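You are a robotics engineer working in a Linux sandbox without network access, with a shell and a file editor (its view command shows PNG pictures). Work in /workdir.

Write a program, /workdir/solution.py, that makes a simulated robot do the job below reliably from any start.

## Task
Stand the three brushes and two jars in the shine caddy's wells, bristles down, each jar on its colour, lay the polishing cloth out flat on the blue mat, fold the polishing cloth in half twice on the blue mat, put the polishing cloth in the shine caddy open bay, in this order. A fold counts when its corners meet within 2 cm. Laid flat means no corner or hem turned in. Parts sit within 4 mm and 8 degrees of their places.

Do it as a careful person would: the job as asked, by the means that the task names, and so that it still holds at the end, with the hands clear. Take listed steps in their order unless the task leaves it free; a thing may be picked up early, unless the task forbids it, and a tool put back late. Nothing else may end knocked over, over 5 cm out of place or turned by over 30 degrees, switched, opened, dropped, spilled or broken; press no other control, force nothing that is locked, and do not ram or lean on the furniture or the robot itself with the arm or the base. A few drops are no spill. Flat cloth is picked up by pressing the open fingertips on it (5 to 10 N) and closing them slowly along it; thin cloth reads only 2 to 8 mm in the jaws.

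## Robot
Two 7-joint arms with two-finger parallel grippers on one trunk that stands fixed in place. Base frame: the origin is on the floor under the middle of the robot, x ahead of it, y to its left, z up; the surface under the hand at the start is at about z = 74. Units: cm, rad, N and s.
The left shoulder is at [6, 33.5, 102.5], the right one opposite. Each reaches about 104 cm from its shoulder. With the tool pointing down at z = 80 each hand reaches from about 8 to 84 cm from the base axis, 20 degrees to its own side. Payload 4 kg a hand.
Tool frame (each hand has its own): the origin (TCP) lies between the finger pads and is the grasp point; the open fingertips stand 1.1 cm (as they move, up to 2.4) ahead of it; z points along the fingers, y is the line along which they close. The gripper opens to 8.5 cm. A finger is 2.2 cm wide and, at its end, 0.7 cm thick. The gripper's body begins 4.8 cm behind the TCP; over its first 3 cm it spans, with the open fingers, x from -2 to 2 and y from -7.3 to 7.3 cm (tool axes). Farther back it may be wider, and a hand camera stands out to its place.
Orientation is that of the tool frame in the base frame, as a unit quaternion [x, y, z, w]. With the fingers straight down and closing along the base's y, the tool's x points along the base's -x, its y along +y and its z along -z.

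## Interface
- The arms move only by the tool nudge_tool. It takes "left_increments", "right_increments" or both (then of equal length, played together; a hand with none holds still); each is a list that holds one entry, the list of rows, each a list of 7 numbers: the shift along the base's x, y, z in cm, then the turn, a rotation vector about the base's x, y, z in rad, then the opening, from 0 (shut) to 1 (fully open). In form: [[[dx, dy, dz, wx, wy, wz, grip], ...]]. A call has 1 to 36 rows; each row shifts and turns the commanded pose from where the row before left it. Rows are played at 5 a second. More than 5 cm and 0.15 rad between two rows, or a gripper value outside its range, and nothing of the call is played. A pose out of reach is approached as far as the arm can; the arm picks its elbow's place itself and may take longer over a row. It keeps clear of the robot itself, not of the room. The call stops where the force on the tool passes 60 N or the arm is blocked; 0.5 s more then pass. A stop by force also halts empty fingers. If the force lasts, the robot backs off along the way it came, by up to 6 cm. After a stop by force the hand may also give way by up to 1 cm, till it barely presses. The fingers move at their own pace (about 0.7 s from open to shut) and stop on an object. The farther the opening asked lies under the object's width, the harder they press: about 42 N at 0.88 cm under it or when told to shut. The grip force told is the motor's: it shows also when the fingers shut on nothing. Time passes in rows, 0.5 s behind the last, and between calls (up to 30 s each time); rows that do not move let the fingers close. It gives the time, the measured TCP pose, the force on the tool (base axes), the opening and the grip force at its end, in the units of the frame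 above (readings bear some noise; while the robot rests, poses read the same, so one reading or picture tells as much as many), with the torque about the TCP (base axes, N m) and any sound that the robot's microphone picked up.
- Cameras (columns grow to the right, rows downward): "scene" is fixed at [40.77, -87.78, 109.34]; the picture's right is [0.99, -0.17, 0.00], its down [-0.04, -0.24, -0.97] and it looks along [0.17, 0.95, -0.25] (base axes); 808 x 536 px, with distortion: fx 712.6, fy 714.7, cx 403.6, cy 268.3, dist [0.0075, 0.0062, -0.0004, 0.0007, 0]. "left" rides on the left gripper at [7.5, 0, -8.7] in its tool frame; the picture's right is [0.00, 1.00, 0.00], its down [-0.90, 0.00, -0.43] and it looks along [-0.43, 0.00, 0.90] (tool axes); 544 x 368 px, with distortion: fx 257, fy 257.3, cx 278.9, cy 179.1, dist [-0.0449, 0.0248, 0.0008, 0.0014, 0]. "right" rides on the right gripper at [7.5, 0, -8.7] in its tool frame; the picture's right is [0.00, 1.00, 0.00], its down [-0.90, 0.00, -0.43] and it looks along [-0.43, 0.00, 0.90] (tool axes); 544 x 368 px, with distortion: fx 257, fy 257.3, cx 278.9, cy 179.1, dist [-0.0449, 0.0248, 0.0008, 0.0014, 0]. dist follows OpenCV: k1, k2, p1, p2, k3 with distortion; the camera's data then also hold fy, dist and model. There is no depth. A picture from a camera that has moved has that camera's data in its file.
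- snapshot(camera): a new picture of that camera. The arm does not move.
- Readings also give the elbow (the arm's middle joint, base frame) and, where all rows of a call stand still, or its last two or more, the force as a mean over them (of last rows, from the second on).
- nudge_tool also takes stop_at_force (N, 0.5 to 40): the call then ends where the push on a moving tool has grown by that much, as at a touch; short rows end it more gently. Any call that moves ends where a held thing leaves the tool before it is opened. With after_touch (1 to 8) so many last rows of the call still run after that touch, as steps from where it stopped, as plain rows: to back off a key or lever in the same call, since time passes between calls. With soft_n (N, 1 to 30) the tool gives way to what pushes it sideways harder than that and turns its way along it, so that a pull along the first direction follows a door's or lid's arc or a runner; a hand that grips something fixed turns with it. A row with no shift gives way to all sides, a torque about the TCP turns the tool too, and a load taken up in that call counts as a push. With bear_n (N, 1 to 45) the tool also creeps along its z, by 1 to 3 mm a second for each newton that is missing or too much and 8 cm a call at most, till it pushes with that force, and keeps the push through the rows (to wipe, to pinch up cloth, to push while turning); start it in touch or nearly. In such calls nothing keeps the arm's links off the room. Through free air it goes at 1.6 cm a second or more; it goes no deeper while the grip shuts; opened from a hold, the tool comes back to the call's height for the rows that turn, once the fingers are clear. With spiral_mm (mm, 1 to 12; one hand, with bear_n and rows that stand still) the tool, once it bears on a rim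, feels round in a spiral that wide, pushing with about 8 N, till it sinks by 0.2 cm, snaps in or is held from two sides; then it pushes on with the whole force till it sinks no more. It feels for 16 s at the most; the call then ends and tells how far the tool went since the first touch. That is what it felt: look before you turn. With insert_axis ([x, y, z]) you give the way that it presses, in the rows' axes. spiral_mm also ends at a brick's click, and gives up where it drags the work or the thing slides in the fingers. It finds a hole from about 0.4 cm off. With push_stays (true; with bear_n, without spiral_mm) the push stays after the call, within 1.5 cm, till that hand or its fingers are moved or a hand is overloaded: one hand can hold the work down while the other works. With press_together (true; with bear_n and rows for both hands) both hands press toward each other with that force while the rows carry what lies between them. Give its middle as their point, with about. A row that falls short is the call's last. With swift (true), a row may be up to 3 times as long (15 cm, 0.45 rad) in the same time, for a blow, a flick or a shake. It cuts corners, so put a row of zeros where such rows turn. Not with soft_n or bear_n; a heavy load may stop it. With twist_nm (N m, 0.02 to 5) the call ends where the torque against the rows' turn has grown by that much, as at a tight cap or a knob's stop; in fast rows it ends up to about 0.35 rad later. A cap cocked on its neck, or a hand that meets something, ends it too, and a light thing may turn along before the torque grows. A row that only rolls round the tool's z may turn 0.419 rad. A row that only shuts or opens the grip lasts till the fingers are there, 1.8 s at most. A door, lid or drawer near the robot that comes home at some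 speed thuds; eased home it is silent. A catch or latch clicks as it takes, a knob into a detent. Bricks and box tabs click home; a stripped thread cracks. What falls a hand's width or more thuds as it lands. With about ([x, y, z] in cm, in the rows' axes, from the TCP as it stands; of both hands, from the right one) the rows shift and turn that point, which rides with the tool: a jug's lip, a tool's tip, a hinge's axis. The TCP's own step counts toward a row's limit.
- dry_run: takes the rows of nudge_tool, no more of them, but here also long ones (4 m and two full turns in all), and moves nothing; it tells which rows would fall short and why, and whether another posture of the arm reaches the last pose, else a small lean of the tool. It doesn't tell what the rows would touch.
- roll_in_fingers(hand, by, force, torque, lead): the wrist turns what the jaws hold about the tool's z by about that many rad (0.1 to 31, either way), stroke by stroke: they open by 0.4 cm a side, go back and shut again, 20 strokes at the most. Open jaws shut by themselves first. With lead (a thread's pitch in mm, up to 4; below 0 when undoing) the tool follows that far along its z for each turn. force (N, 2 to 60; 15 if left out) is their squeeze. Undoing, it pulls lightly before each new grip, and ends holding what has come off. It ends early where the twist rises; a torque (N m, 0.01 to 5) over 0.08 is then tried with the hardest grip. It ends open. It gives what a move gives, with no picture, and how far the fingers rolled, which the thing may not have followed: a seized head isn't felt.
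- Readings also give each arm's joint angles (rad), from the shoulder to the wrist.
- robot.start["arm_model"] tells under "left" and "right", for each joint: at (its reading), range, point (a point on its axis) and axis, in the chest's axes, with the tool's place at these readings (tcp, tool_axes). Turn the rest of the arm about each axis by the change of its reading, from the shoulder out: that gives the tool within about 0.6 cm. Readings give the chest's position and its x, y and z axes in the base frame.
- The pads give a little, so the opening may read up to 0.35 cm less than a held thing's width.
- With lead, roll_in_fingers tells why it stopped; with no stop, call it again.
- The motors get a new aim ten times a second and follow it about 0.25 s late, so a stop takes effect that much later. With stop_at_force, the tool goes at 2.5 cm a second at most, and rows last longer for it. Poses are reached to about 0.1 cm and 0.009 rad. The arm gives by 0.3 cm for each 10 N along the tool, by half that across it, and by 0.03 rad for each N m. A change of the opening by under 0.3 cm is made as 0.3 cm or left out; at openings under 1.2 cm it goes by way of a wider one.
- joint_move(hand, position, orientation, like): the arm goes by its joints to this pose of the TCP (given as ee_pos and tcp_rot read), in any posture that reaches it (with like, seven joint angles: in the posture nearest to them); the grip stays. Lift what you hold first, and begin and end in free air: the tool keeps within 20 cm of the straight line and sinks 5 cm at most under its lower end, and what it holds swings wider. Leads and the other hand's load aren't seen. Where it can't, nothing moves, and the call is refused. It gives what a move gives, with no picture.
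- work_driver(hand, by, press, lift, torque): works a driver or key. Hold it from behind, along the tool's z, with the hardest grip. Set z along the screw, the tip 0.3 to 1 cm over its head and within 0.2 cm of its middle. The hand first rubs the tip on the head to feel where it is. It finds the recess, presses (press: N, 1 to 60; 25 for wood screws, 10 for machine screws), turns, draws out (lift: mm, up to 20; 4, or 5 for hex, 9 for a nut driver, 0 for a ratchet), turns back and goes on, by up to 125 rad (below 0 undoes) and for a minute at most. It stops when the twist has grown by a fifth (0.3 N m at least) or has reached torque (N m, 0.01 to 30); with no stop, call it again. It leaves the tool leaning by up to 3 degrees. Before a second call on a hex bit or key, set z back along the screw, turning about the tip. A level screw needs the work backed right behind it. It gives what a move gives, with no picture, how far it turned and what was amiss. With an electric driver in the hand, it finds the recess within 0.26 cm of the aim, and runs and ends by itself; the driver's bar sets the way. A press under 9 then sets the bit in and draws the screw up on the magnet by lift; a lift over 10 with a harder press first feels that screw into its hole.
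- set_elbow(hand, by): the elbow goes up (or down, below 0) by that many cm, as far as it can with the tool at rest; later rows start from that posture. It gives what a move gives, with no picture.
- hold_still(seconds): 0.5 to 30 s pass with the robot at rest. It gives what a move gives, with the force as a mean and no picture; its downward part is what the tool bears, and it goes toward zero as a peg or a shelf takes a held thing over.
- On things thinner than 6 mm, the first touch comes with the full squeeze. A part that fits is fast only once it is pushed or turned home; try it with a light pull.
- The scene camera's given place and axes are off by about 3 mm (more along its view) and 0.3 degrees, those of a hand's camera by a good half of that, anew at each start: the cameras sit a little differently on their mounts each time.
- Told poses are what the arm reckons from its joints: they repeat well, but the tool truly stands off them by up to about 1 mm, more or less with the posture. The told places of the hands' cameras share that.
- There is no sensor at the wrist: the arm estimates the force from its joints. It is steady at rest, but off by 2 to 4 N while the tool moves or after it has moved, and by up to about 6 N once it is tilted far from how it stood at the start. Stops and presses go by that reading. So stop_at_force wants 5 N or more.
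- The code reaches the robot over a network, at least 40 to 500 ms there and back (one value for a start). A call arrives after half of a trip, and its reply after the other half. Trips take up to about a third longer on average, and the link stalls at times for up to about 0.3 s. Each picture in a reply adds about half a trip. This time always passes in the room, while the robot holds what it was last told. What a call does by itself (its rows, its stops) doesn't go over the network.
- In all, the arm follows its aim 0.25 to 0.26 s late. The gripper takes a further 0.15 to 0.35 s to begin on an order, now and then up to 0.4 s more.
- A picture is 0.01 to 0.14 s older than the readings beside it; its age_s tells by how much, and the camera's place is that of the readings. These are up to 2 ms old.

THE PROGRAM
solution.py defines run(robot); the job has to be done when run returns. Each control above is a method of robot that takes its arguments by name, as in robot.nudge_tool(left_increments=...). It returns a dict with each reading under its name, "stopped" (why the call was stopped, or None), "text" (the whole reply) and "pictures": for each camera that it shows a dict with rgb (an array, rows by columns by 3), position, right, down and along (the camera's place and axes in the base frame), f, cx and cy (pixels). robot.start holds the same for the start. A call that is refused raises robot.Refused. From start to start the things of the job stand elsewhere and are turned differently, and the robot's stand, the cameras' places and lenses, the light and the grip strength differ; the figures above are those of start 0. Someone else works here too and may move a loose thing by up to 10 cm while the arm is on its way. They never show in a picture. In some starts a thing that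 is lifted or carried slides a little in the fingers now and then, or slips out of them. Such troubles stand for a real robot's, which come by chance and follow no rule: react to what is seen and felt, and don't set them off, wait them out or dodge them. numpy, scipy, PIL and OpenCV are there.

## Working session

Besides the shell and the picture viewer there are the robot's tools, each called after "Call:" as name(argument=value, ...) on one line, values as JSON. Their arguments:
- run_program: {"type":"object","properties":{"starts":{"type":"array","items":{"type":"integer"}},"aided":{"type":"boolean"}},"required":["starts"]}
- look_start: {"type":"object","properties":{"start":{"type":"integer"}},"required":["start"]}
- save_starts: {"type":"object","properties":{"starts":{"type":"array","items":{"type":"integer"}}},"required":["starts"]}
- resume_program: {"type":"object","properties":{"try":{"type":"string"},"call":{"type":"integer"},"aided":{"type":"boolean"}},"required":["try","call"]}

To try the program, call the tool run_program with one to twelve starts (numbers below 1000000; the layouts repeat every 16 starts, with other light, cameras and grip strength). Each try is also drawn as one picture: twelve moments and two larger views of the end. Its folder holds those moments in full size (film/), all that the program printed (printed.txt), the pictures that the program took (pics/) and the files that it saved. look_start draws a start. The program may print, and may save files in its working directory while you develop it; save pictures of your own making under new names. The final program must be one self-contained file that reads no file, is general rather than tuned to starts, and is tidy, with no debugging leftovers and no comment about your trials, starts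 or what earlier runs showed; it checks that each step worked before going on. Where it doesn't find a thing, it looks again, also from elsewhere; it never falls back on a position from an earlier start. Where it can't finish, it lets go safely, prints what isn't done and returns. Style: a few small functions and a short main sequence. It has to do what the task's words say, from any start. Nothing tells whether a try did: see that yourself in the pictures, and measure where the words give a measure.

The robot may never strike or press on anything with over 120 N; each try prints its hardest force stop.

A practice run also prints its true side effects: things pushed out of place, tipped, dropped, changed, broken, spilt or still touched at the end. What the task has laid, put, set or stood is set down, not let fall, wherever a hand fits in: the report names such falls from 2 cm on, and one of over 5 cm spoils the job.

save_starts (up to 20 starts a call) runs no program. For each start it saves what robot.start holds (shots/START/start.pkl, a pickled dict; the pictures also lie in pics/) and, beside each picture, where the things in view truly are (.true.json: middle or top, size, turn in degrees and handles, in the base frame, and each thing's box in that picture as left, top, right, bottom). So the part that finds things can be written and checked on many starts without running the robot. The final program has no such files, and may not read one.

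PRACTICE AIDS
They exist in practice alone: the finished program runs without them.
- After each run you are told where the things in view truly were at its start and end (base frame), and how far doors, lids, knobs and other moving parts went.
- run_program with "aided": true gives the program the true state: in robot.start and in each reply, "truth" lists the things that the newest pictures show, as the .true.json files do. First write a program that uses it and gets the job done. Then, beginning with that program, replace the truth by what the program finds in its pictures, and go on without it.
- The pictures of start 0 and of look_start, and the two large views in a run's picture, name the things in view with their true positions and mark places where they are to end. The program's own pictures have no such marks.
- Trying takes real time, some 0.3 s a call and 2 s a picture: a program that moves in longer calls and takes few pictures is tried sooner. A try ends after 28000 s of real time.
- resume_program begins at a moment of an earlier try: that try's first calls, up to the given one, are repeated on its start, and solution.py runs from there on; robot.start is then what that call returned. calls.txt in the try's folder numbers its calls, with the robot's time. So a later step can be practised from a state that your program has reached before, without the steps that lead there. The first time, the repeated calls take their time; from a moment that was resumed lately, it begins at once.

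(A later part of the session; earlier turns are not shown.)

```bash
cd /workdir && cat src/cloth.py dev/dbg.py dev/e1.py && cat mont.py show.py
```

```text
# ---------------------------------------------------------------- the mat and the cloth on it

CLOTH_LONG, CLOTH_SHORT = 32.0, 25.0


def park(hand, mat):
    """Beside the mat, looking across it."""
    return [50, mat[1] + 30 * SIDE[hand], 96], aim(-60 * SIDE[hand], 72), OPEN


def survey(arms, hand, spot, height=36):
    """A picture from above the spot with the fingers out of the way."""
    yaw = np.clip(bearing(spot - shoulder(hand)[:2]), -20, 20)
    arms.move({hand: (at(spot - 0.4 * height * heading(yaw), MAT + height), aim(yaw, 28), OPEN)})
    return arms.look(hand)


def find_mat(arms):
    for spot in ([70, 8], [66, 16], [66, -2]):
        plan = Plan(survey(arms, "left", np.array(spot, float)), MAT, (42, -35), (100, 50), 0.2)
        for outline in plan.outlines(blue(plan.rgb), 300):
            centre, size, _ = cv2.minAreaRect(outline.astype(np.float32))
            print("mat", centre, size, _)
            if min(size) > 33 and max(size) < 40:
                return np.array(centre)
    raise Failed("the blue mat was not found")


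def cloth_outline(picture, mat):
    plan = Plan(picture, MAT + 0.2, mat - [24, 26], mat + [26, 20.5])
    found = plan.outlines(green(plan.rgb), 8)
    return found[0] if found else None


def tip_along(outline, way, near=None, within=4.0):
    """The outline's farthest point along a direction, and the direction from it into the cloth."""
    part = outline if near is None else outline[np.linalg.norm(outline - near, axis=1) < within]
    if not len(part):
        return None
    tip = part[np.argmax(part @ way)]
    return tip, inward_at(outline, tip)


def inward_at(outline, tip, radius=3.0):
    ring = [heading(a) for a in range(0, 360, 4)]
    shape = outline.astype(np.float32)
    inside = [v for v in ring if cv2.pointPolygonTest(shape, tuple(map(float, tip + radius * v)), False) > 0]
    return unit(np.sum(inside, 0)) if inside else unit(outline.mean(0) - tip)


def pinch_pose(hand, spot, along, gap, slack=30):
    """TCP and turn that set the fingertips on the spot, closing across the given direction."""
    options = []
    for off in range(-slack, slack + 1, 5):
        for yaw in wrap(bearing(along) + off + np.array([0, 180])):
            lean = least_lean(hand, [at(spot, MAT + 11)], yaw)
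            if lean is not None and -110 < SIDE[hand] * yaw < 75:
                options.append((lean + 0.7 * abs(off) + 0.05 * abs(yaw), yaw, lean))
    if not options:
        raise Failed("the cloth lies out of reach")
    _, yaw, lean = min(options)
    return tcp_over(spot, aim(yaw, lean), gap), aim(yaw, lean)


def tcp_over(spot, turn, gap):
    """TCP at which the lowest part of the fingertips meets the mat at the spot."""
    across, along = turn.apply([1, 0, 0]), turn.apply(UP)
    place = at(spot, MAT) - tip_ahead(gap) * along + 1.1 * np.clip(across[2] / 0.4, -1, 1) * across
    place[2] = MAT - tip_ahead(gap) * along[2] + 1.1 * abs(across[2])
    return place


def pinch(arms, hand, place, turn, gap):
    """Presses the open fingertips on the cloth and closes them along it; True if they hold cloth."""
    arms.move({hand: (place + 0.9 * UP, turn, gap)})
    arms.move({hand: (place - 0.8 * UP,)}, step=0.3, stop_at_force=5)
    print("   touch", round(arms.tcp(hand)[2] - place[2], 2))
    back = (tip_ahead(gap) - tip_ahead(0)) * turn.apply(UP) - 0.1 * UP
    arms.play({hand: [[*back, 0, 0, 0, 0]] + [[0] * 7] * 2})
    return holds_cloth(arms, hand)


def holds_cloth(arms, hand):
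    return arms.width(hand) > 0.05


def take_tip(arms, hand, mat, tip, inward, inset=1.5, gap=4.0):
    """Looks at the tip from close by, then pinches it."""
    place, turn = pinch_pose(hand, tip + inset * inward, inward, gap)
    arms.move({hand: (place + 9 * UP, turn, gap)})
    outline = cloth_outline(arms.look(hand), mat)
    found = None if outline is None else tip_along(outline, -inward, tip)
    print("   tip", tip.round(1), inward.round(2), "refined", found, angles(turn).round())
    if found is None:
        return False
    tip, inward = found
    return pinch(arms, hand, tcp_over(tip + inset * inward, turn, gap), turn, gap)


def let_go(arms, hands, way=UP):
    arms.move({hand: (None, None, 3.5) for hand in hands}, rest=2)
    arms.move({hand: (arms.place[hand] + 7 * np.array(way),) for hand in hands})


def hang(arms, hand, mat):
    """Lifts the cloth clear of the mat; the length that hangs from the hand, as the other hand sees it."""
    side, other = SIDE[hand], OTHER[hand]
    top = at(mat + [-16, -7 * side], MAT + 45)
    arms.move({hand: (top, aim(-45 * side, 45)), other: park(other, mat)}, ease=True, rest=4)
    picture = arms.look(other)
    across = unit(np.cross(top - picture["position"], UP))
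    side_way, height = np.meshgrid(np.arange(-12, 12, 0.25), np.arange(MAT + 1, MAT + 34, 0.25))
    seen = green(sample(picture, at(top, 0) + side_way[..., None] * across + height[..., None] * UP))
    count, labels, stats, _ = cv2.connectedComponentsWithStats(seen.astype(np.uint8))
    patches = [k for k in range(1, count) if stats[k, cv2.CC_STAT_AREA] > 100]
    if not patches:
        return 12.0
    highest = max(patches, key=lambda k: height[labels == k].max())
    return top[2] - height[labels == highest].min()


def trail(arms, hand, length, height):
    """Draws the hanging cloth over the mat, so that its lowest corner trails; the way it went."""
    way = unit([0.85, 0.5 * SIDE[hand]])
    start = arms.place[hand][:2]
    first = at(start, MAT + min(length + 2, 45))
    drop = first[2] - MAT - height
    total = min(drop + 15, 39)
    arms.move({hand: (first,)}, ease=True)
    arms.move({hand: (at(start + 0.55 * total * way, first[2] - 0.4 * drop),)},
              {hand: (at(start + total * way, MAT + height), aim(-50 * SIDE[hand], 40))}, step=2)
    return way


def take_trailing_tip(arms, hand, mat, way):
    yaw = -45 * SIDE[hand]
    arms.move({hand: (at(mat - [8, 0] - 8 * heading(yaw), MAT + 22), aim(yaw, 28), OPEN)})
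    outline = cloth_outline(arms.look(hand), mat)
    if outline is None:
        return False
    return take_tip(arms, hand, mat, *tip_along(outline, -way))


def carry(centre, span, lean, yaw=25):
    return {hand: (centre + [0, SIDE[hand] * span / 2, 0], aim(-yaw * SIDE[hand], lean)) for hand in HANDS}


def stretch(arms, centre, slack_span, full_span, lean=40):
    """Brings both hands side by side and draws them apart until the cloth is taut; their distance."""
    arms.move(carry(centre, slack_span, lean), ease=True)
    arms.move(carry(centre, full_span, lean), step=0.4, stop_at_force=5)
    return np.linalg.norm(arms.tcp("left") - arms.tcp("right"))


def sharpest_tip(outline, way):
    """The most pointed part of the outline on the side that faces the given way."""
    inside = cv2.fillPoly(np.zeros((600, 600), np.uint8), [np.round((outline - outline.mean(0)) * 10 + 300).astype(np.int32)], 1)
    disc = cv2.getStructuringElement(cv2.MORPH_ELLIPSE, (61, 61)).astype(np.float32)
    share = cv2.filter2D(inside.astype(np.float32), -1, disc / disc.sum())
    cells = np.round((outline - outline.mean(0)) * 10 + 300).astype(int)
    facing = np.array([unit(p) @ way for p in outline - outline.mean(0)])
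    tip = outline[np.argmin(share[cells[:, 1], cells[:, 0]] - 0.05 * facing + (facing < 0))]
    return tip, inward_at(outline, tip)


def spread(arms, mat):
    outline = cloth_outline(survey(arms, "left", mat), mat)
    if not take_tip(arms, "left", mat, *sharpest_tip(outline, unit([-1, 0.7]))):
        raise Failed("P1")
    holder = "left"
    for turn in range(6):
        taker = OTHER[holder]
        length = hang(arms, holder, mat)
        mark(arms, f"hang {length:.1f}")
        if length < 30:
            way = trail(arms, holder, length, 4)
            let_go(arms, [holder])
            arms.move({holder: park(holder, mat)})
        else:
            way = trail(arms, holder, length, length - 18)
        if not take_trailing_tip(arms, taker, mat, way):
            raise Failed("P2")
        mark(arms, "took tip " + taker)
        if length >= 35:
            span = stretch(arms, at(mat + [2, 0], MAT + 26), 32, 45)
            mark(arms, f"diagonal {span:.1f}")
            if span > 38.5:
                break
        if length >= 30:
            arms.move({holder: (None, None, 4.0)}, rest=2)
        holder = taker
    arms.move(carry(at(mat + [14, 0], MAT + 21), span - 2, 42), ease=True, rest=2)
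    arms.move(carry(at(mat + [-2, 0], MAT + 11), span - 3, 42), carry(at(mat + [-15, 0], MAT + 6), 29, 45), step=2)
    mark(arms, "laid diagonal")
    found = [cloth_outline(arms.look(hand), mat) for hand in HANDS]
    tip, inward = tip_along(np.vstack([o for o in found if o is not None]), np.array([1.0, 0]))
    free = "right" if tip[1] > mat[1] else "left"
    let_go(arms, [free])
    outline = cloth_outline(survey(arms, free, mat + [0, 3 * SIDE[free]], 26), mat)
    tip, inward = tip_along(outline, np.array([1.0, 0]))
    mark(arms, f"tip {tip} {free}")
    if not take_tip(arms, free, mat, tip, inward):
        raise Failed("P4")
    mark(arms, "took side")
    span = stretch(arms, at(mat, MAT + 38), 20, 35)
    mark(arms, f"edge {span:.1f}")
    span -= 1.0
    arms.move(carry(at(mat + [16, 0], MAT + 34), span, 45), ease=True, rest=3)
    arms.move(carry(at(mat - [0, 0], MAT + 22), span, 35), carry(at(mat - [16, 0], MAT + 3.5), span, 25), step=2)
    mark(arms, "laid")
    let_go(arms, HANDS, [-0.5, 0, 1])
    arms.move({"right": park("right", mat)})
    outline = cloth_outline(survey(arms, "left", mat), mat)
    print("## area", area(outline), cv2.minAreaRect(outline.astype(np.float32)))
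    mark(arms, "end")


# ---- debugging
import time, pickle
_log = open('log.txt', 'w')
def print(*a):
    _log.write(' '.join(map(str, a)) + '\n'); _log.flush()
np.set_printoptions(precision=2, suppress=True, legacy='1.25')
class Spy:
    def __init__(s, robot):
        s.r = robot; s.n = 0; s.Refused = robot.Refused; s.start = robot.start; s.truth = robot.start.get('truth', []); s.t0 = time.time()
        if 'left_ee_pos' not in s.start: s.start = robot.hold_still(seconds=0.5)
    def __getattr__(s, name):
        def call(**kw):
            L = getattr(s.r, name)(**kw); s.n += 1
            s.truth = L.get('truth', [])
            if name == 'snapshot':
                print(f"[{s.n}] snap {kw['camera']}")
            elif 'time_s' in L:
                hs = [h for h in ('left', 'right') if h + '_increments' in kw]
                print(f"[{s.n}] t={L['time_s']}/{time.time()-s.t0:.0f}{' STOP' if L['stopped'] else ''}", *[f"{h[0]} p={L[h+'_ee_pos']} a={angles(Rotation.from_quat(L[h+'_tcp_rot'])).round().astype(int).tolist()} f={L[h+'_ft_force']} gap={L[h+'_finger_gap']} gf={L[h+'_finger_force']}" for h in hs])
                extra = [l[:200] for l in L['text'].split('\n') if not l.startswith(('time_s', 'left_', 'right_', 'chest', 'left joints', 'right joints')) and 'as much as was asked' not in l]
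                if extra: print('   !!', extra)
            return L
        return call
def truth(arms, name):
    return [t for t in arms.robot.truth if t['name'] == name]
def mark(arms, text, snap=True):
    if snap and 'truth' in arms.robot.r.start: arms.look('scene')
    t = truth(arms, 'polishing cloth')
    if not t: return print('##', text)
    c = np.array(t[0]['own_corners'])
    tips = {h: arms.tcp(h) + 1.6 * arms.turn[h].apply(UP) for h in HANDS if arms.gap[h] == 0}
    near = {h[0]: (int(np.argmin(np.linalg.norm(c - p, axis=1))), round(float(np.min(np.linalg.norm(c - p, axis=1))), 1)) for h, p in tips.items()}
    print('##', text, near, c.tolist(), 'open', t[0]['lies_open'], 'top', t[0]['top_z'], 'edges', np.linalg.norm(c - np.roll(c, -1, 0), axis=1).round(1))
def resume(robot):
    arms = Arms(Spy(robot))
    for h in HANDS: arms.gap[h] = 0 if arms.width(h) < 1 else min(OPEN, arms.width(h))
    return arms
def run(robot):
    arms = Arms(Spy(robot))
    arms.turn_cameras_up()
    arms.move({"right": ([50, -32, 102], aim(0, 20))})
    mat = find_mat(arms)
    try:
        spread(arms, mat)
    except Failed as e:
        print('## FAILED', e)
import sys,cv2,numpy as np
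def mont(files,cols,out,scale=1.0,labels=None):
    ims=[cv2.imread(f) if isinstance(f,str) else f for f in files]
    ims=[cv2.resize(i,None,fx=scale,fy=scale,interpolation=cv2.INTER_AREA if scale<1 else cv2.INTER_CUBIC) for i in ims]
    h=max(i.shape[0] for i in ims);w=max(i.shape[1] for i in ims)
    rows=(len(ims)+cols-1)//cols
    M=np.zeros((rows*h,cols*w,3),np.uint8)
    for k,i in enumerate(ims):
        r,c=divmod(k,cols);M[r*h:r*h+i.shape[0],c*w:c*w+i.shape[1]]=i
        if labels: cv2.putText(M,str(labels[k]),(c*w+4,r*h+16),0,0.55,(0,255,255),2)
    cv2.imwrite(out,M)
import sys,glob,os
from mont import *
R=sys.argv[1] if len(sys.argv)>1 and sys.argv[1]!='-' else sorted(glob.glob('runs/*'))[-1]
if not os.path.isdir(R): R=glob.glob(f'runs/{int(R):03d}_*')[0]
lo=int(sys.argv[2]) if len(sys.argv)>2 else 1
hi=int(sys.argv[3]) if len(sys.argv)>3 else 99999
f=[x for x in sorted(glob.glob(R+'/pics/*.png'),key=lambda x:int(os.path.basename(x).split('_')[0])) if lo<=int(os.path.basename(x).split('_')[0])<=hi]
ims=[cv2.resize(cv2.imread(x),(544,368),interpolation=cv2.INTER_AREA) for x in f]
cols=3 if len(f)<=9 else 4
mont(ims,cols,sys.argv[4] if len(sys.argv)>4 else 'v/a.png',1.0 if len(f)<=6 else 0.8 if len(f)<=12 else 0.7,[os.path.basename(x)[:-4] for x in f])
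print(R,len(f))
```

Call:
run_program(starts=[2,3,4,5,12,14], aided=true)

```text
start 2: the program ran to its end; ended at 188 s after 102 calls; force stops 0; side effects: none; picture: runs/009_start2/film.png
truly, at the start (base frame, cm): black cream jar middle [65.2, -23.6, 76.9], turned 0.0 degrees; brown cream jar middle [57.4, -23.6, 76.9], turned 0.0 degrees; dauber brush middle [71.8, -23.3, 78.7], turned -90.0 degrees; dauber brush middle [71.8, -31.3, 78.7], turned -90.0 degrees; shine brush middle [61.2, -31.3, 76.8], turned 0.0 degrees; polishing cloth middle [73.6, -4.6, 76.1], its own corners [[69.5, 3.0, 74.6], [65.0, -3.8, 74.2], [78.8, -6.6, 74.2], [82.2, 3.2, 74.3]], 26% lying open; blue mat top [70.8, 3.0, 74.1], turned -90.0 degrees; shine caddy open bay top [64.3, -27.3, 74.8], turned 0.0 degrees; thumb nut middle [55.8, -41.2, 74.7], turned -90.0 degrees; spacer middle [55.8, -46.8, 75.7], turned -90.0 degrees; thumb nut middle [62.0, -41.2, 74.7], turned -90.0 degrees; spacer middle [62.0, -46.8, 75.7], turned -90.0 degrees; navy cream jar middle [57.3, 26.3, 76.1], turned -90.0 degrees; thumb nut middle [68.2, -41.2, 74.7], turned -90.0 degrees; shine caddy middle [71.0, -27.3, 75.4], turned 0.0 degrees; suede brush middle [68.3, 26.3, 76.0], turned -2.0 degrees
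truly, at the end (base frame, cm): black cream jar middle [65.2, -23.6, 76.9], turned 0.0 degrees; brown cream jar middle [57.4, -23.6, 76.9], turned 0.0 degrees; dauber brush middle [71.8, -23.3, 78.7], turned -90.0 degrees; dauber brush middle [71.8, -31.3, 78.7], turned -90.0 degrees; shine brush middle [61.2, -31.3, 76.8], turned 0.0 degrees; polishing cloth middle [65.5, 3.4, 74.6], its own corners [[56.0, 12.9, 74.9], [77.7, 17.2, 76.2], [83.3, -6.8, 74.6], [51.4, -9.4, 76.1]], 85% lying open; blue mat top [70.8, 3.0, 74.1], turned -90.0 degrees; shine caddy open bay top [64.3, -27.3, 74.8], turned 0.0 degrees; thumb nut middle [55.8, -41.2, 74.7], turned -90.0 degrees; thumb nut middle [62.0, -41.2, 74.7], turned -90.0 degrees; spacer middle [55.8, -46.8, 75.7], turned -90.0 degrees; spacer middle [62.0, -46.8, 75.7], turned -90.0 degrees; thumb nut middle [68.2, -41.2, 74.7], turned -90.0 degrees; shine caddy middle [71.0, -27.3, 75.4], turned 0.0 degrees; spacer middle [68.2, -46.8, 75.7], turned -90.0 degrees; thumb nut middle [74.4, -41.2, 74.7], turned -90.0 degrees
truly, parts that move: brown carton right bottom flap turns from 90 (shut) to 0 (open) degrees: -0 at the start, -0 to -0 on the way, -0 at the end; brown carton back bottom flap turns from 90 (shut) to 0 (open) degrees: 0 at the start, 0 to 0 on the way, 0 at the end; brown carton back wall turns from 90 (shut) to 0 (open) degrees: 178 at the start, 178 to 178 on the way, 178 at the end; brown carton right top flap turns from 90 (shut) to 0 (open) degrees: -0 at the start, -0 to -0 on the way, -0 at the end; brown carton back top flap turns from 90 (shut) to 0 (open) degrees: 0 at the start, 0 to 0 on the way, 0 at the end; brown carton right wall turns from 90 (shut) to 0 (open) degrees: 2 at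 the start, 2 to 2 on the way, 2 at the end; brown carton left bottom flap turns from 90 (shut) to 0 (open) degrees: 0 at the start, 0 to 0 on the way, 0 at the end; brown carton left wall turns from 90 (shut) to 0 (open) degrees: 2 at the start, 2 to 2 on the way, 2 at the end

start 3: the program ran to its end; ended at 97 s after 56 calls; force stops 0; side effects: polishing cloth is still touched; picture: runs/009_start3/film.png
truly, at the start (base frame, cm): black cream jar middle [65.2, -13.6, 76.9], turned 0.0 degrees; brown cream jar middle [57.4, -13.6, 76.9], turned 0.0 degrees; dauber brush middle [71.8, -13.3, 78.7], turned -90.0 degrees; dauber brush middle [71.8, -21.3, 78.7], turned -90.0 degrees; shine brush middle [61.2, -21.3, 76.8], turned 0.0 degrees; polishing cloth middle [71.5, 10.3, 76.3], its own corners [[63.7, 17.2, 74.2], [62.8, 7.3, 74.3], [78.8, 11.3, 74.2], [73.8, 19.6, 74.5]], 27% lying open; blue mat top [70.8, 13.0, 74.1], turned -90.0 degrees; shine caddy open bay top [64.3, -17.3, 74.8], turned 0.0 degrees; navy cream jar middle [57.3, 36.3, 76.1], turned -90.0 degrees; thumb nut middle [55.8, -31.2, 74.7], turned -90.0 degrees; spacer middle [55.8, -36.8, 75.7], turned -90.0 degrees; suede brush middle [68.3, 36.3, 76.0], turned -2.0 degrees; thumb nut middle [62.0, -31.2, 74.7], turned -90.0 degrees; spacer middle [62.0, -36.8, 75.7], turned -90.0 degrees; thumb nut middle [68.2, -31.2, 74.7], turned -90.0 degrees; spacer middle [68.2, -36.8, 75.7], turned -90.0 degrees
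truly, at the end (base frame, cm): black cream jar middle [65.2, -13.6, 76.9], turned 0.0 degrees; brown cream jar middle [57.4, -13.6, 76.9], turned 0.0 degrees; dauber brush middle [71.8, -13.3, 78.7], turned -90.0 degrees; dauber brush middle [71.8, -21.3, 78.7], turned -90.0 degrees; shine brush middle [61.2, -21.3, 76.8], turned 0.0 degrees; polishing cloth middle [64.6, 14.0, 75.2], its own corners [[56.6, 30.3, 74.2], [77.5, 10.6, 74.5], [55.7, -1.4, 78.2], [76.1, 20.3, 74.2]], 44% lying open; blue mat top [70.8, 13.0, 74.1], turned -90.0 degrees; shine caddy open bay top [64.3, -17.3, 74.8], turned 0.0 degrees; football boot middle [98.3, 16.0, 82.0], turned -90.0 degrees; shiny stud middle [95.4, 14.8, 90.8], turned -90.0 degrees; shine caddy middle [71.0, -17.3, 75.4], turned 0.0 degrees; lace box middle [81.0, 36.3, 75.3], turned 2.0 degrees; suede brush middle [68.3, 36.3, 76.0], turned -2.0 degrees; shiny stud middle [95.3, -7.0, 76.7], turned -90.0 degrees; shiny stud middle [100.9, 8.8, 90.8], turned -90.0 degrees; shiny stud middle [99.8, -7.0, 76.7], turned -90.0 degrees
truly, parts that move: brown carton right top flap turns from 90 (shut) to 0 (open) degrees: -0 at the start, -0 to -0 on the way, -0 at the end; brown carton right bottom flap turns from 90 (shut) to 0 (open) degrees: -0 at the start, -0 to -0 on the way, -0 at the end; brown carton back bottom flap turns from 90 (shut) to 0 (open) degrees: 0 at the start, 0 to 0 on the way, 0 at the end; brown carton right wall turns from 90 (shut) to 0 (open) degrees: 2 at the start, 2 to 2 on the way, 2 at the end; brown carton back wall turns from 90 (shut) to 0 (open) degrees: 178 at the start, 178 to 178 on the way, 178 at the end; brown carton back top flap turns from 90 (shut) to 0 (open) degrees: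 0 at the start, 0 to 0 on the way, 0 at the end; brown carton front bottom flap turns from 90 (shut) to 0 (open) degrees: 0 at the start, 0 to 0 on the way, 0 at the end

start 4: the program ran to its end; ended at 164 s after 89 calls; force stops 0; side effects: none; picture: runs/009_start4/film.png
truly, at the start (base frame, cm): black cream jar middle [65.2, -13.6, 76.9], turned 0.0 degrees; brown cream jar middle [57.4, -13.6, 76.9], turned 0.0 degrees; dauber brush middle [71.8, -13.3, 78.7], turned -90.0 degrees; dauber brush middle [71.8, -21.3, 78.7], turned -90.0 degrees; shine brush middle [61.2, -21.3, 76.8], turned 0.0 degrees; polishing cloth middle [77.2, 4.6, 76.1], its own corners [[70.2, 12.6, 77.3], [68.8, 5.5, 74.2], [83.0, 1.4, 74.2], [86.7, 10.8, 76.1]], 25% lying open; blue mat top [70.8, 13.0, 74.1], turned -90.0 degrees; shine caddy open bay top [64.3, -17.3, 74.8], turned 0.0 degrees; thumb nut middle [55.8, -31.2, 74.7], turned -90.0 degrees; spacer middle [55.8, -36.8, 75.7], turned -90.0 degrees; thumb nut middle [62.0, -31.2, 74.7], turned -90.0 degrees; spacer middle [62.0, -36.8, 75.7], turned -90.0 degrees; thumb nut middle [68.2, -31.2, 74.7], turned -90.0 degrees; spacer middle [68.2, -36.8, 75.7], turned -90.0 degrees; sole brush middle [56.3, -46.5, 76.0], turned -88.0 degrees; sole brush middle [62.5, -46.5, 76.0], turned -91.0 degrees
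truly, at the end (base frame, cm): black cream jar middle [65.2, -13.6, 76.9], turned 0.0 degrees; brown cream jar middle [57.4, -13.6, 76.9], turned 0.0 degrees; dauber brush middle [71.8, -13.3, 78.7], turned -90.0 degrees; dauber brush middle [71.8, -21.3, 78.7], turned -90.0 degrees; shine brush middle [61.2, -21.3, 76.8], turned 0.0 degrees; polishing cloth middle [66.9, 12.9, 74.7], its own corners [[56.5, 22.9, 74.2], [76.8, 26.9, 74.6], [85.4, 3.0, 74.2], [54.8, 1.8, 76.3]], 78% lying open; blue mat top [70.8, 13.0, 74.1], turned -90.0 degrees; shine caddy open bay top [64.3, -17.3, 74.8], turned 0.0 degrees; thumb nut middle [55.8, -31.2, 74.7], turned -90.0 degrees; thumb nut middle [62.0, -31.2, 74.7], turned -90.0 degrees; spacer middle [55.8, -36.8, 75.7], turned -90.0 degrees; spacer middle [62.0, -36.8, 75.7], turned -90.0 degrees; thumb nut middle [68.2, -31.2, 74.7], turned -90.0 degrees; shine caddy middle [71.0, -17.3, 75.4], turned 0.0 degrees; spacer middle [68.2, -36.8, 75.7], turned -90.0 degrees; thumb nut middle [74.4, -31.2, 74.7], turned -90.0 degrees
truly, parts that move: brown carton back top flap turns from 90 (shut) to 0 (open) degrees: 0 at the start, 0 to 0 on the way, 0 at the end; brown carton back wall turns from 90 (shut) to 0 (open) degrees: 178 at the start, 178 to 178 on the way, 178 at the end; brown carton back bottom flap turns from 90 (shut) to 0 (open) degrees: 0 at the start, 0 to 0 on the way, 0 at the end; brown carton right bottom flap turns from 90 (shut) to 0 (open) degrees: -0 at the start, -0 to -0 on the way, -0 at the end; brown carton right wall turns from 90 (shut) to 0 (open) degrees: 2 at the start, 2 to 2 on the way, 2 at the end; brown carton right top flap turns from 90 (shut) to 0 (open) degrees: -0 at the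 start, -0 to -0 on the way, -0 at the end

start 5: the program ran to its end; ended at 127 s after 69 calls; force stops 0; side effects: none; picture: runs/009_start5/film.png
truly, at the start (base frame, cm): black cream jar middle [65.2, -23.6, 76.9], turned 0.0 degrees; brown cream jar middle [57.4, -23.6, 76.9], turned 0.0 degrees; dauber brush middle [71.8, -23.3, 78.7], turned -90.0 degrees; dauber brush middle [71.8, -31.3, 78.7], turned -90.0 degrees; shine brush middle [61.2, -31.3, 76.8], turned 0.0 degrees; polishing cloth middle [78.4, 0.7, 76.0], its own corners [[69.9, 6.0, 74.2], [72.1, -4.4, 74.2], [86.4, 5.6, 74.2], [83.3, 9.1, 75.0]], 27% lying open; blue mat top [70.8, 3.0, 74.1], turned -90.0 degrees; shine caddy open bay top [64.3, -27.3, 74.8], turned 0.0 degrees; thumb nut middle [55.8, -41.2, 74.7], turned -90.0 degrees; spacer middle [55.8, -46.8, 75.7], turned -90.0 degrees; navy cream jar middle [57.3, 26.3, 76.1], turned -90.0 degrees; thumb nut middle [62.0, -41.2, 74.7], turned -90.0 degrees; spacer middle [62.0, -46.8, 75.7], turned -90.0 degrees; suede brush middle [68.3, 26.3, 76.0], turned -2.0 degrees; thumb nut middle [68.2, -41.2, 74.7], turned -90.0 degrees; sole brush middle [56.3, -56.5, 76.0], turned -88.0 degrees
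truly, at the end (base frame, cm): black cream jar middle [65.2, -23.6, 76.9], turned 0.0 degrees; brown cream jar middle [57.4, -23.6, 76.9], turned 0.0 degrees; dauber brush middle [71.8, -23.3, 78.7], turned -90.0 degrees; dauber brush middle [71.8, -31.3, 78.7], turned -90.0 degrees; shine brush middle [61.2, -31.3, 76.8], turned 0.0 degrees; polishing cloth middle [55.4, 4.2, 75.5], its own corners [[62.6, 11.9, 74.6], [53.4, -15.4, 74.1], [63.0, 1.2, 74.8], [60.9, 18.3, 74.7]], 32% lying open; blue mat top [70.8, 3.0, 74.1], turned -90.0 degrees; shine caddy open bay top [64.3, -27.3, 74.8], turned 0.0 degrees; thumb nut middle [55.8, -41.2, 74.7], turned -90.0 degrees; thumb nut middle [62.0, -41.2, 74.7], turned -90.0 degrees; spacer middle [55.8, -46.8, 75.7], turned -90.0 degrees; spacer middle [62.0, -46.8, 75.7], turned -90.0 degrees; thumb nut middle [68.2, -41.2, 74.7], turned -90.0 degrees; shine caddy middle [71.0, -27.3, 75.4], turned 0.0 degrees; spacer middle [68.2, -46.8, 75.7], turned -90.0 degrees; thumb nut middle [74.4, -41.2, 74.7], turned -90.0 degrees
truly, parts that move: brown carton right bottom flap turns from 90 (shut) to 0 (open) degrees: -0 at the start, -0 to -0 on the way, -0 at the end; brown carton back bottom flap turns from 90 (shut) to 0 (open) degrees: 0 at the start, 0 to 0 on the way, 0 at the end; brown carton right wall turns from 90 (shut) to 0 (open) degrees: 2 at the start, 2 to 2 on the way, 2 at the end; brown carton back wall turns from 90 (shut) to 0 (open) degrees: 178 at the start, 178 to 178 on the way, 178 at the end; brown carton back top flap turns from 90 (shut) to 0 (open) degrees: 0 at the start, 0 to 0 on the way, 0 at the end; brown carton front bottom flap turns from 90 (shut) to 0 (open) degrees: 0 at the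 start, 0 to 0 on the way, 0 at the end; brown carton right top flap turns from 90 (shut) to 0 (open) degrees: -0 at the start, -0 to -0 on the way, -0 at the end

start 12: the program ran to its end; ended at 84 s after 42 calls; force stops 0; side effects: polishing cloth is still touched; picture: runs/009_start12/film.png
truly, at the start (base frame, cm): black cream jar middle [65.2, -18.6, 76.9], turned 0.0 degrees; brown cream jar middle [57.4, -18.6, 76.9], turned 0.0 degrees; dauber brush middle [71.8, -18.3, 78.7], turned -90.0 degrees; dauber brush middle [71.8, -26.3, 78.7], turned -90.0 degrees; shine brush middle [61.2, -26.3, 76.8], turned 0.0 degrees; polishing cloth middle [71.8, 0.0, 76.1], its own corners [[63.2, 4.9, 74.2], [62.9, -0.8, 74.2], [78.3, -0.5, 74.4], [77.1, 9.5, 74.7]], 27% lying open; blue mat top [70.8, 8.0, 74.1], turned -90.0 degrees; shine caddy open bay top [64.3, -22.3, 74.8], turned 0.0 degrees; navy cream jar middle [57.3, 31.3, 76.1], turned -90.0 degrees; suede brush middle [68.3, 31.3, 76.0], turned -2.0 degrees; thumb nut middle [55.8, -36.2, 74.7], turned -90.0 degrees; spacer middle [55.8, -41.8, 75.7], turned -90.0 degrees; lace box middle [81.0, 31.3, 75.3], turned 2.0 degrees; shiny stud middle [95.4, 9.8, 90.8], turned -90.0 degrees; thumb nut middle [62.0, -36.2, 74.7], turned -90.0 degrees; brown carton right bottom flap middle [58.3, 45.5, 74.5], turned to -0.0 degrees (shut 90.0, open 0.0)
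truly, at the end (base frame, cm): black cream jar middle [65.2, -18.6, 76.9], turned 0.0 degrees; brown cream jar middle [57.4, -18.6, 76.9], turned 0.0 degrees; dauber brush middle [71.8, -18.3, 78.7], turned -90.0 degrees; dauber brush middle [71.8, -26.3, 78.7], turned -90.0 degrees; shine brush middle [61.2, -26.3, 76.8], turned 0.0 degrees; polishing cloth middle [63.5, 8.5, 75.4], its own corners [[54.0, 24.2, 74.2], [76.9, 3.9, 74.2], [56.0, -7.0, 77.8], [74.3, 12.9, 74.2]], 45% lying open; blue mat top [70.8, 8.0, 74.1], turned -90.0 degrees; shine caddy open bay top [64.3, -22.3, 74.8], turned 0.0 degrees; shine caddy middle [71.0, -22.3, 75.4], turned 0.0 degrees; shiny stud middle [95.4, 9.8, 90.8], turned -90.0 degrees; football boot middle [98.3, 11.0, 82.0], turned -90.0 degrees; shiny stud middle [95.3, -12.0, 76.7], turned -90.0 degrees; lace box middle [81.0, 31.3, 75.3], turned 2.0 degrees; suede brush middle [68.3, 31.3, 76.0], turned -2.0 degrees; shiny stud middle [100.9, 3.8, 90.8], turned -90.0 degrees; shiny stud middle [99.8, -12.0, 76.7], turned -90.0 degrees
truly, parts that move: brown carton right bottom flap turns from 90 (shut) to 0 (open) degrees: -0 at the start, -0 to -0 on the way, -0 at the end; brown carton right wall turns from 90 (shut) to 0 (open) degrees: 2 at the start, 2 to 2 on the way, 2 at the end; brown carton back top flap turns from 90 (shut) to 0 (open) degrees: 0 at the start, 0 to 0 on the way, 0 at the end; brown carton back bottom flap turns from 90 (shut) to 0 (open) degrees: 0 at the start, 0 to 0 on the way, 0 at the end; brown carton back wall turns from 90 (shut) to 0 (open) degrees: 178 at the start, 178 to 178 on the way, 178 at the end

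start 14: the program crashed; ended at 182 s after 107 calls; force stops 0; side effects: polishing cloth is still touched; picture: runs/009_start14/film.png
truly, at the start (base frame, cm): black cream jar middle [65.2, -23.6, 76.9], turned 0.0 degrees; brown cream jar middle [57.4, -23.6, 76.9], turned 0.0 degrees; dauber brush middle [71.8, -23.3, 78.7], turned -90.0 degrees; dauber brush middle [71.8, -31.3, 78.7], turned -90.0 degrees; shine brush middle [61.2, -31.3, 76.8], turned 0.0 degrees; polishing cloth middle [82.4, -5.2, 76.0], its own corners [[74.1, 2.2, 74.2], [73.9, -7.5, 74.2], [92.7, -7.5, 74.2], [85.6, 5.3, 75.2]], 31% lying open; blue mat top [70.8, 3.0, 74.1], turned -90.0 degrees; shine caddy open bay top [64.3, -27.3, 74.8], turned 0.0 degrees; thumb nut middle [55.8, -41.2, 74.7], turned -90.0 degrees; thumb nut middle [62.0, -41.2, 74.7], turned -90.0 degrees; spacer middle [55.8, -46.8, 75.7], turned -90.0 degrees; spacer middle [62.0, -46.8, 75.7], turned -90.0 degrees; navy cream jar middle [57.3, 26.3, 76.1], turned -90.0 degrees; thumb nut middle [68.2, -41.2, 74.7], turned -90.0 degrees; spacer middle [68.2, -46.8, 75.7], turned -90.0 degrees; shine caddy middle [71.0, -27.3, 75.4], turned 0.0 degrees
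truly, at the end (base frame, cm): black cream jar middle [65.2, -23.6, 76.9], turned 0.0 degrees; brown cream jar middle [57.4, -23.6, 76.9], turned 0.0 degrees; dauber brush middle [71.8, -23.3, 78.7], turned -90.0 degrees; dauber brush middle [71.8, -31.3, 78.7], turned -90.0 degrees; shine brush middle [61.2, -31.3, 76.8], turned 0.0 degrees; polishing cloth middle [84.2, -0.3, 75.4], its own corners [[73.8, 1.1, 74.2], [72.8, -1.6, 74.9], [88.9, -9.9, 75.3], [93.2, -7.8, 76.0]], 29% lying open; blue mat top [70.8, 3.0, 74.1], turned -90.0 degrees; lace box middle [81.0, 26.3, 75.3], turned 2.0 degrees; suede brush middle [68.3, 26.3, 76.0], turned -2.0 degrees; football boot middle [98.3, 6.0, 82.0], turned -90.0 degrees; shiny stud middle [95.4, 4.8, 90.8], turned -90.0 degrees; navy cream jar middle [57.3, 26.3, 76.1], turned -90.0 degrees; shiny stud middle [100.4, 16.3, 90.8], turned -90.0 degrees; shiny stud middle [100.9, -1.2, 90.8], turned -90.0 degrees; shine caddy middle [71.0, -27.3, 75.4], turned 0.0 degrees; shiny stud middle [95.3, -17.0, 76.7], turned -90.0 degrees
truly, parts that move: brown carton back bottom flap turns from 90 (shut) to 0 (open) degrees: 0 at the start, 0 to 0 on the way, 0 at the end; brown carton back wall turns from 90 (shut) to 0 (open) degrees: 178 at the start, 178 to 178 on the way, 178 at the end; brown carton back top flap turns from 90 (shut) to 0 (open) degrees: 0 at the start, 0 to 0 on the way, 0 at the end; brown carton front bottom flap turns from 90 (shut) to 0 (open) degrees: 0 at the start, 0 to 0 on the way, 0 at the end; brown carton right bottom flap turns from 90 (shut) to 0 (open) degrees: -0 at the start, -0 to -0 on the way, -0 at the end; brown carton right wall turns from 90 (shut) to 0 (open) degrees: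 2 at the start, 2 to 2 on the way, 2 at the end; brown carton right top flap turns from 90 (shut) to 0 (open) degrees: -0 at the start, -0 to -0 on the way, -0 at the end
Traceback (most recent call last):
  File "solution.py", line 485, in run
    spread(arms, mat)
    ~~~~~~^^^^^^^^^^^
  File "solution.py", line 416, in spread
    arms.move(carry(at(mat + [14, 0], MAT + 21), span - 2, 42), ease=True, rest=2)
                                                 ^^^^
UnboundLocalError: cannot access local variable 'span' where it is not associated with a value
```

```bash
cd /workdir; for r in runs/009*; do echo $r; grep -e '^##' -e '!!' $r/log.txt | sed -E 's/\[\[.*\]\]//'; done
```

```text
runs/009_start12
## hang 35.5 {'l': (0, 2.5)}  open 0.11 top 121.3 edges [22.8 10.8 20.  16. ]
## took tip right {'l': (0, 2.6), 'r': (2, 1.7)}  open 0.24 top 93.5 edges [16.  19.2 27.9 16.1]
## diagonal 39.3 {'l': (0, 2.4), 'r': (2, 1.7)}  open 0.12 top 102.2 edges [27.3 20.9 26.5 19.8]
## laid diagonal {'l': (0, 2.5), 'r': (2, 1.6)}  open 0.45 top 82.3 edges [29.2 23.6 27.5 21.9]
## tip [76.6  4. ] left {'r': (2, 1.7)}  open 0.47 top 81.4 edges [30.7 23.6 27.5 23.1]
## FAILED P4
runs/009_start14
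## hang 21.8 {'l': (1, 2.8)}  open 0.12 top 120.9 edges [10.1 16.9  6.7 10. ]
## took tip right {'r': (3, 1.7)}  open 0.33 top 78.7 edges [ 7.  17.7  3.3 17.9]
## hang 28.0 {'r': (3, 1.7)}  open 0.14 top 118.9 edges [ 8.5 20.3  2.7 22.8]
## took tip left {'l': (1, 0.5)}  open 0.33 top 78.3 edges [ 7.  19.8  3.6 23.9]
## hang 28.2 {'l': (1, 1.0)}  open 0.1 top 118.7 edges [ 8.1 24.6  1.5 18.4]
## took tip right {'r': (3, 1.0)}  open 0.27 top 79.2 edges [ 6.2 23.7  2.7 17.3]
## hang 24.8 {'r': (3, 1.0)}  open 0.13 top 120.3 edges [ 6.4 20.   2.7 18.3]
## took tip left {'l': (0, 1.5)}  open 0.39 top 77.5 edges [12.  24.7  5.7 21.6]
## hang 28.0 {'l': (0, 1.1)}  open 0.1 top 119.7 edges [ 9.3 18.5  4.4 21.7]
## took tip right {'r': (2, 0.8)}  open 0.32 top 78.7 edges [ 6.3 18.9  2.7 19.7]
## hang 27.0 {'r': (2, 0.8)}  open 0.11 top 120.2 edges [ 9.3 19.2  3.2 24.1]
## took tip left {'l': (0, 10.1)}  open 0.29 top 78.4 edges [ 3.  18.1  4.9 21.4]
runs/009_start2
## hang 27.8 {'l': (1, 2.1)}  open 0.13 top 121.7 edges [ 4.  15.2 10.8 16.4]
## took tip right {'r': (3, 7.9)}  open 0.26 top 80.1 edges [ 7.1 15.9 13.8 15.2]
## hang 30.0 {'r': (2, 14.2)}  open 0.12 top 117.9 edges [ 5.3 12.7  3.8 15.1]
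## took tip left {'l': (0, 1.8), 'r': (2, 10.4)}  open 0.29 top 84.7 edges [ 5.7 19.3  5.3 18.3]
## hang 39.0 {'l': (0, 2.1)}  open 0.11 top 120.3 edges [21.5 13.1 16.  16.6]
## took tip right {'l': (0, 2.1), 'r': (2, 1.2)}  open 0.22 top 96.0 edges [18.6 14.2 20.8 17.4]
## diagonal 37.3 {'l': (0, 2.1), 'r': (2, 2.3)}  open 0.14 top 101.1 edges [24.5 18.4 27.2 19.3]
## hang 44.0 {'r': (2, 2.4)}  open 0.11 top 119.6 edges [22.4 16.8 25.  13.4]
## took tip left {'l': (0, 1.9), 'r': (2, 2.3)}  open 0.15 top 100.3 edges [26.9 17.4 22.7 19.2]
## diagonal 39.4 {'l': (0, 1.8), 'r': (2, 2.4)}  open 0.13 top 101.5 edges [28.  18.6 27.7 19.9]
## laid diagonal {'l': (0, 1.8), 'r': (2, 2.4)}  open 0.45 top 81.8 edges [28.7 20.5 29.1 22.5]
## tip [76.8  9.4] right {'l': (0, 1.8)}  open 0.48 top 81.8 edges [28.7 21.3 30.3 22.5]
## took side {'l': (0, 1.8), 'r': (3, 1.5)}  open 0.44 top 81.8 edges [28.6 20.7 30.  22.9]
## edge 20.6 {'l': (0, 1.8), 'r': (3, 1.4)}  open 0.08 top 113.5 edges [25.  17.5 30.3 20.2]
## laid {'l': (0, 1.7), 'r': (3, 1.4)}  open 0.77 top 78.3 edges [24.  24.6 26.6 20. ]
## area 702.6199982608857 ((65.65177154541016, 3.160982131958008), (32.5252685546875, 25.284313201904297), 7.214268207550049)
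## end {}  open 0.85 top 77.7 edges [22.2 24.7 32.  22.8]
runs/009_start3
## hang 34.5 {'l': (0, 1.0)}  open 0.11 top 121.5 edges [24.4 12.6 20.9 15.9]
## took tip right {'l': (0, 0.9), 'r': (2, 1.6)}  open 0.28 top 93.0 edges [21.5 10.2 28.9 15.3]
## hang 41.0 {'r': (2, 1.6)}  open 0.1 top 119.2 edges [21.4 22.  28.  10.5]
## took tip left {'l': (0, 1.1), 'r': (2, 1.6)}  open 0.21 top 96.9 edges [28.6 21.6 23.9 20.7]
## diagonal 41.1 {'l': (0, 1.0), 'r': (2, 1.6)}  open 0.16 top 101.4 edges [27.2 22.2 25.7 21.9]
## laid diagonal {'l': (0, 0.9), 'r': (2, 1.7)}  open 0.41 top 81.5 edges [27.7 25.1 30.1 21.6]
## tip [77.3 11.3] left {'r': (2, 1.7)}  open 0.44 top 80.2 edges [28.7 25.1 30.1 21.9]
## FAILED P4
runs/009_start4
## hang 39.8 {'l': (0, 2.2)}  open 0.1 top 120.9 edges [28.2 13.5 20.5 22.2]
## took tip right {'l': (0, 2.2), 'r': (2, 2.2)}  open 0.23 top 97.7 edges [23.4 14.4 25.4 22.4]
## diagonal 38.4 {'l': (0, 2.2), 'r': (2, 2.2)}  open 0.19 top 101.8 edges [30.5 15.  31.9 22.2]
## hang 38.5 {'r': (2, 2.1)}  open 0.1 top 118.1 edges [21.4 13.2 30.4  8.5]
## took tip left {'l': (0, 1.5), 'r': (2, 2.1)}  open 0.28 top 93.4 edges [29.9 14.  22.1 13.9]
## diagonal 37.8 {'l': (0, 1.4), 'r': (2, 2.2)}  open 0.2 top 100.5 edges [28.9 15.1 32.1 19.8]
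## hang 40.5 {'l': (0, 1.5)}  open 0.1 top 119.8 edges [26.2 11.2 19.4 17.6]
## took tip right {'l': (0, 1.4), 'r': (2, 2.4)}  open 0.21 top 97.0 edges [22.1 14.2 30.5 18.9]
## diagonal 41.1 {'l': (0, 1.3), 'r': (2, 2.3)}  open 0.15 top 101.2 edges [28.1 18.  28.7 20.9]
## laid diagonal {'l': (0, 1.4), 'r': (2, 2.3)}  open 0.39 top 80.9 edges [29.  19.3 30.1 23.4]
## tip [77.7 19.6] right {'l': (0, 1.4)}  open 0.41 top 80.8 edges [29.1 18.1 29.4 23.2]
## took side {'l': (0, 1.3), 'r': (3, 1.4)}  open 0.38 top 80.8 edges [29.1 17.7 28.7 23.3]
## edge 20.9 {'l': (0, 1.3), 'r': (3, 2.0)}  open 0.09 top 112.4 edges [26.4 22.9 31.1 20.9]
## laid {'l': (0, 1.4), 'r': (3, 1.8)}  open 0.74 top 77.5 edges [22.6 25.4 29.3 20.6]
## area 659.4949960696955 ((68.21581268310547, 13.578726768493652), (32.68522262573242, 24.906227111816406), 6.170197486877441)
## end {}  open 0.78 top 77.1 edges [20.7 25.4 30.7 21.3]
runs/009_start5
## hang 34.8 {'l': (1, 2.0)}  open 0.16 top 118.4 edges [24.3 19.  15.  14. ]
## took tip right {'l': (1, 2.1), 'r': (3, 2.0)}  open 0.33 top 89.8 edges [20.5 15.4 17.2 12. ]
## hang 37.8 {'r': (0, 46.5)}  open 0.39 top 77.7 edges [22.6 15.5 17.3 12. ]
## took tip left {'l': (0, 2.1), 'r': (2, 23.4)}  open 0.39 top 77.6 edges [23.9 16.2 16.3  9.6]
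## diagonal 45.0 {'l': (3, 8.6), 'r': (1, 42.2)}  open 0.15 top 99.5 edges [21.5 20.1  5.7  6.1]
## laid diagonal {'l': (3, 7.7), 'r': (3, 33.1)}  open 0.31 top 80.7 edges [16.1 17.1  9.9  6.8]
## tip [85.2 17.2] right {'l': (3, 7.7)}  open 0.31 top 80.6 edges [16.1 16.9  9.7  6.7]
## took side {'l': (3, 7.6), 'r': (1, 0.7)}  open 0.29 top 80.2 edges [16.  14.5  8.4  6.6]
## edge 34.3 {'l': (3, 8.4), 'r': (1, 0.9)}  open 0.24 top 112.6 edges [27.6 17.5 18.8  9.6]
## laid {'l': (3, 5.0), 'r': (1, 0.8)}  open 0.3 top 78.5 edges [26.  16.2 17.7  7.3]
## area 260.2199975642561 ((56.87111282348633, 1.9699649810791016), (35.21577072143555, 12.373623847961426), 85.41390228271484)
## end {}  open 0.32 top 78.2 edges [28.8 19.2 17.2  6.6]
```

```bash
cd /workdir && python3 show.py runs/009_start2 && ls runs/009_start2/pics
```

```text
runs/009_start2 36
000_left.json
000_left.png
000_right.json
000_right.png
000_scene.json
000_scene.png
005_left.json
005_left.png
007_left.json
007_left.png
009_left.json
009_left.png
016_right.json
016_right.png
017_scene.json
017_scene.png
026_right.json
026_right.png
029_right.json
029_right.png
034_scene.json
034_scene.png
037_left.json
037_left.png
038_scene.json
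038_scene.png
043_left.json
043_left.png
046_left.json
046_left.png
050_scene.json
050_scene.png
054_right.json
054_right.png
055_scene.json
055_scene.png
060_right.json
060_right.png
063_right.json
063_right.png
068_scene.json
068_scene.png
072_scene.json
072_scene.png
076_left.json
076_left.png
077_scene.json
077_scene.png
082_left.json
082_left.png
084_left.json
084_left.png
089_scene.json
089_scene.png
092_scene.json
092_scene.png
095_scene.json
095_scene.png
096_left.json
096_left.png
097_right.json
097_right.png
101_right.json
101_right.png
103_scene.json
103_scene.png
105_right.json
105_right.png
110_scene.json
110_scene.png
113_scene.json
113_scene.png
116_scene.json
116_scene.png
122_left.json
122_left.png
123_scene.json
123_scene.png
```

```bash
cd /workdir && python3 show.py runs/009_start2 89 123
```

```text
runs/009_start2 13
```

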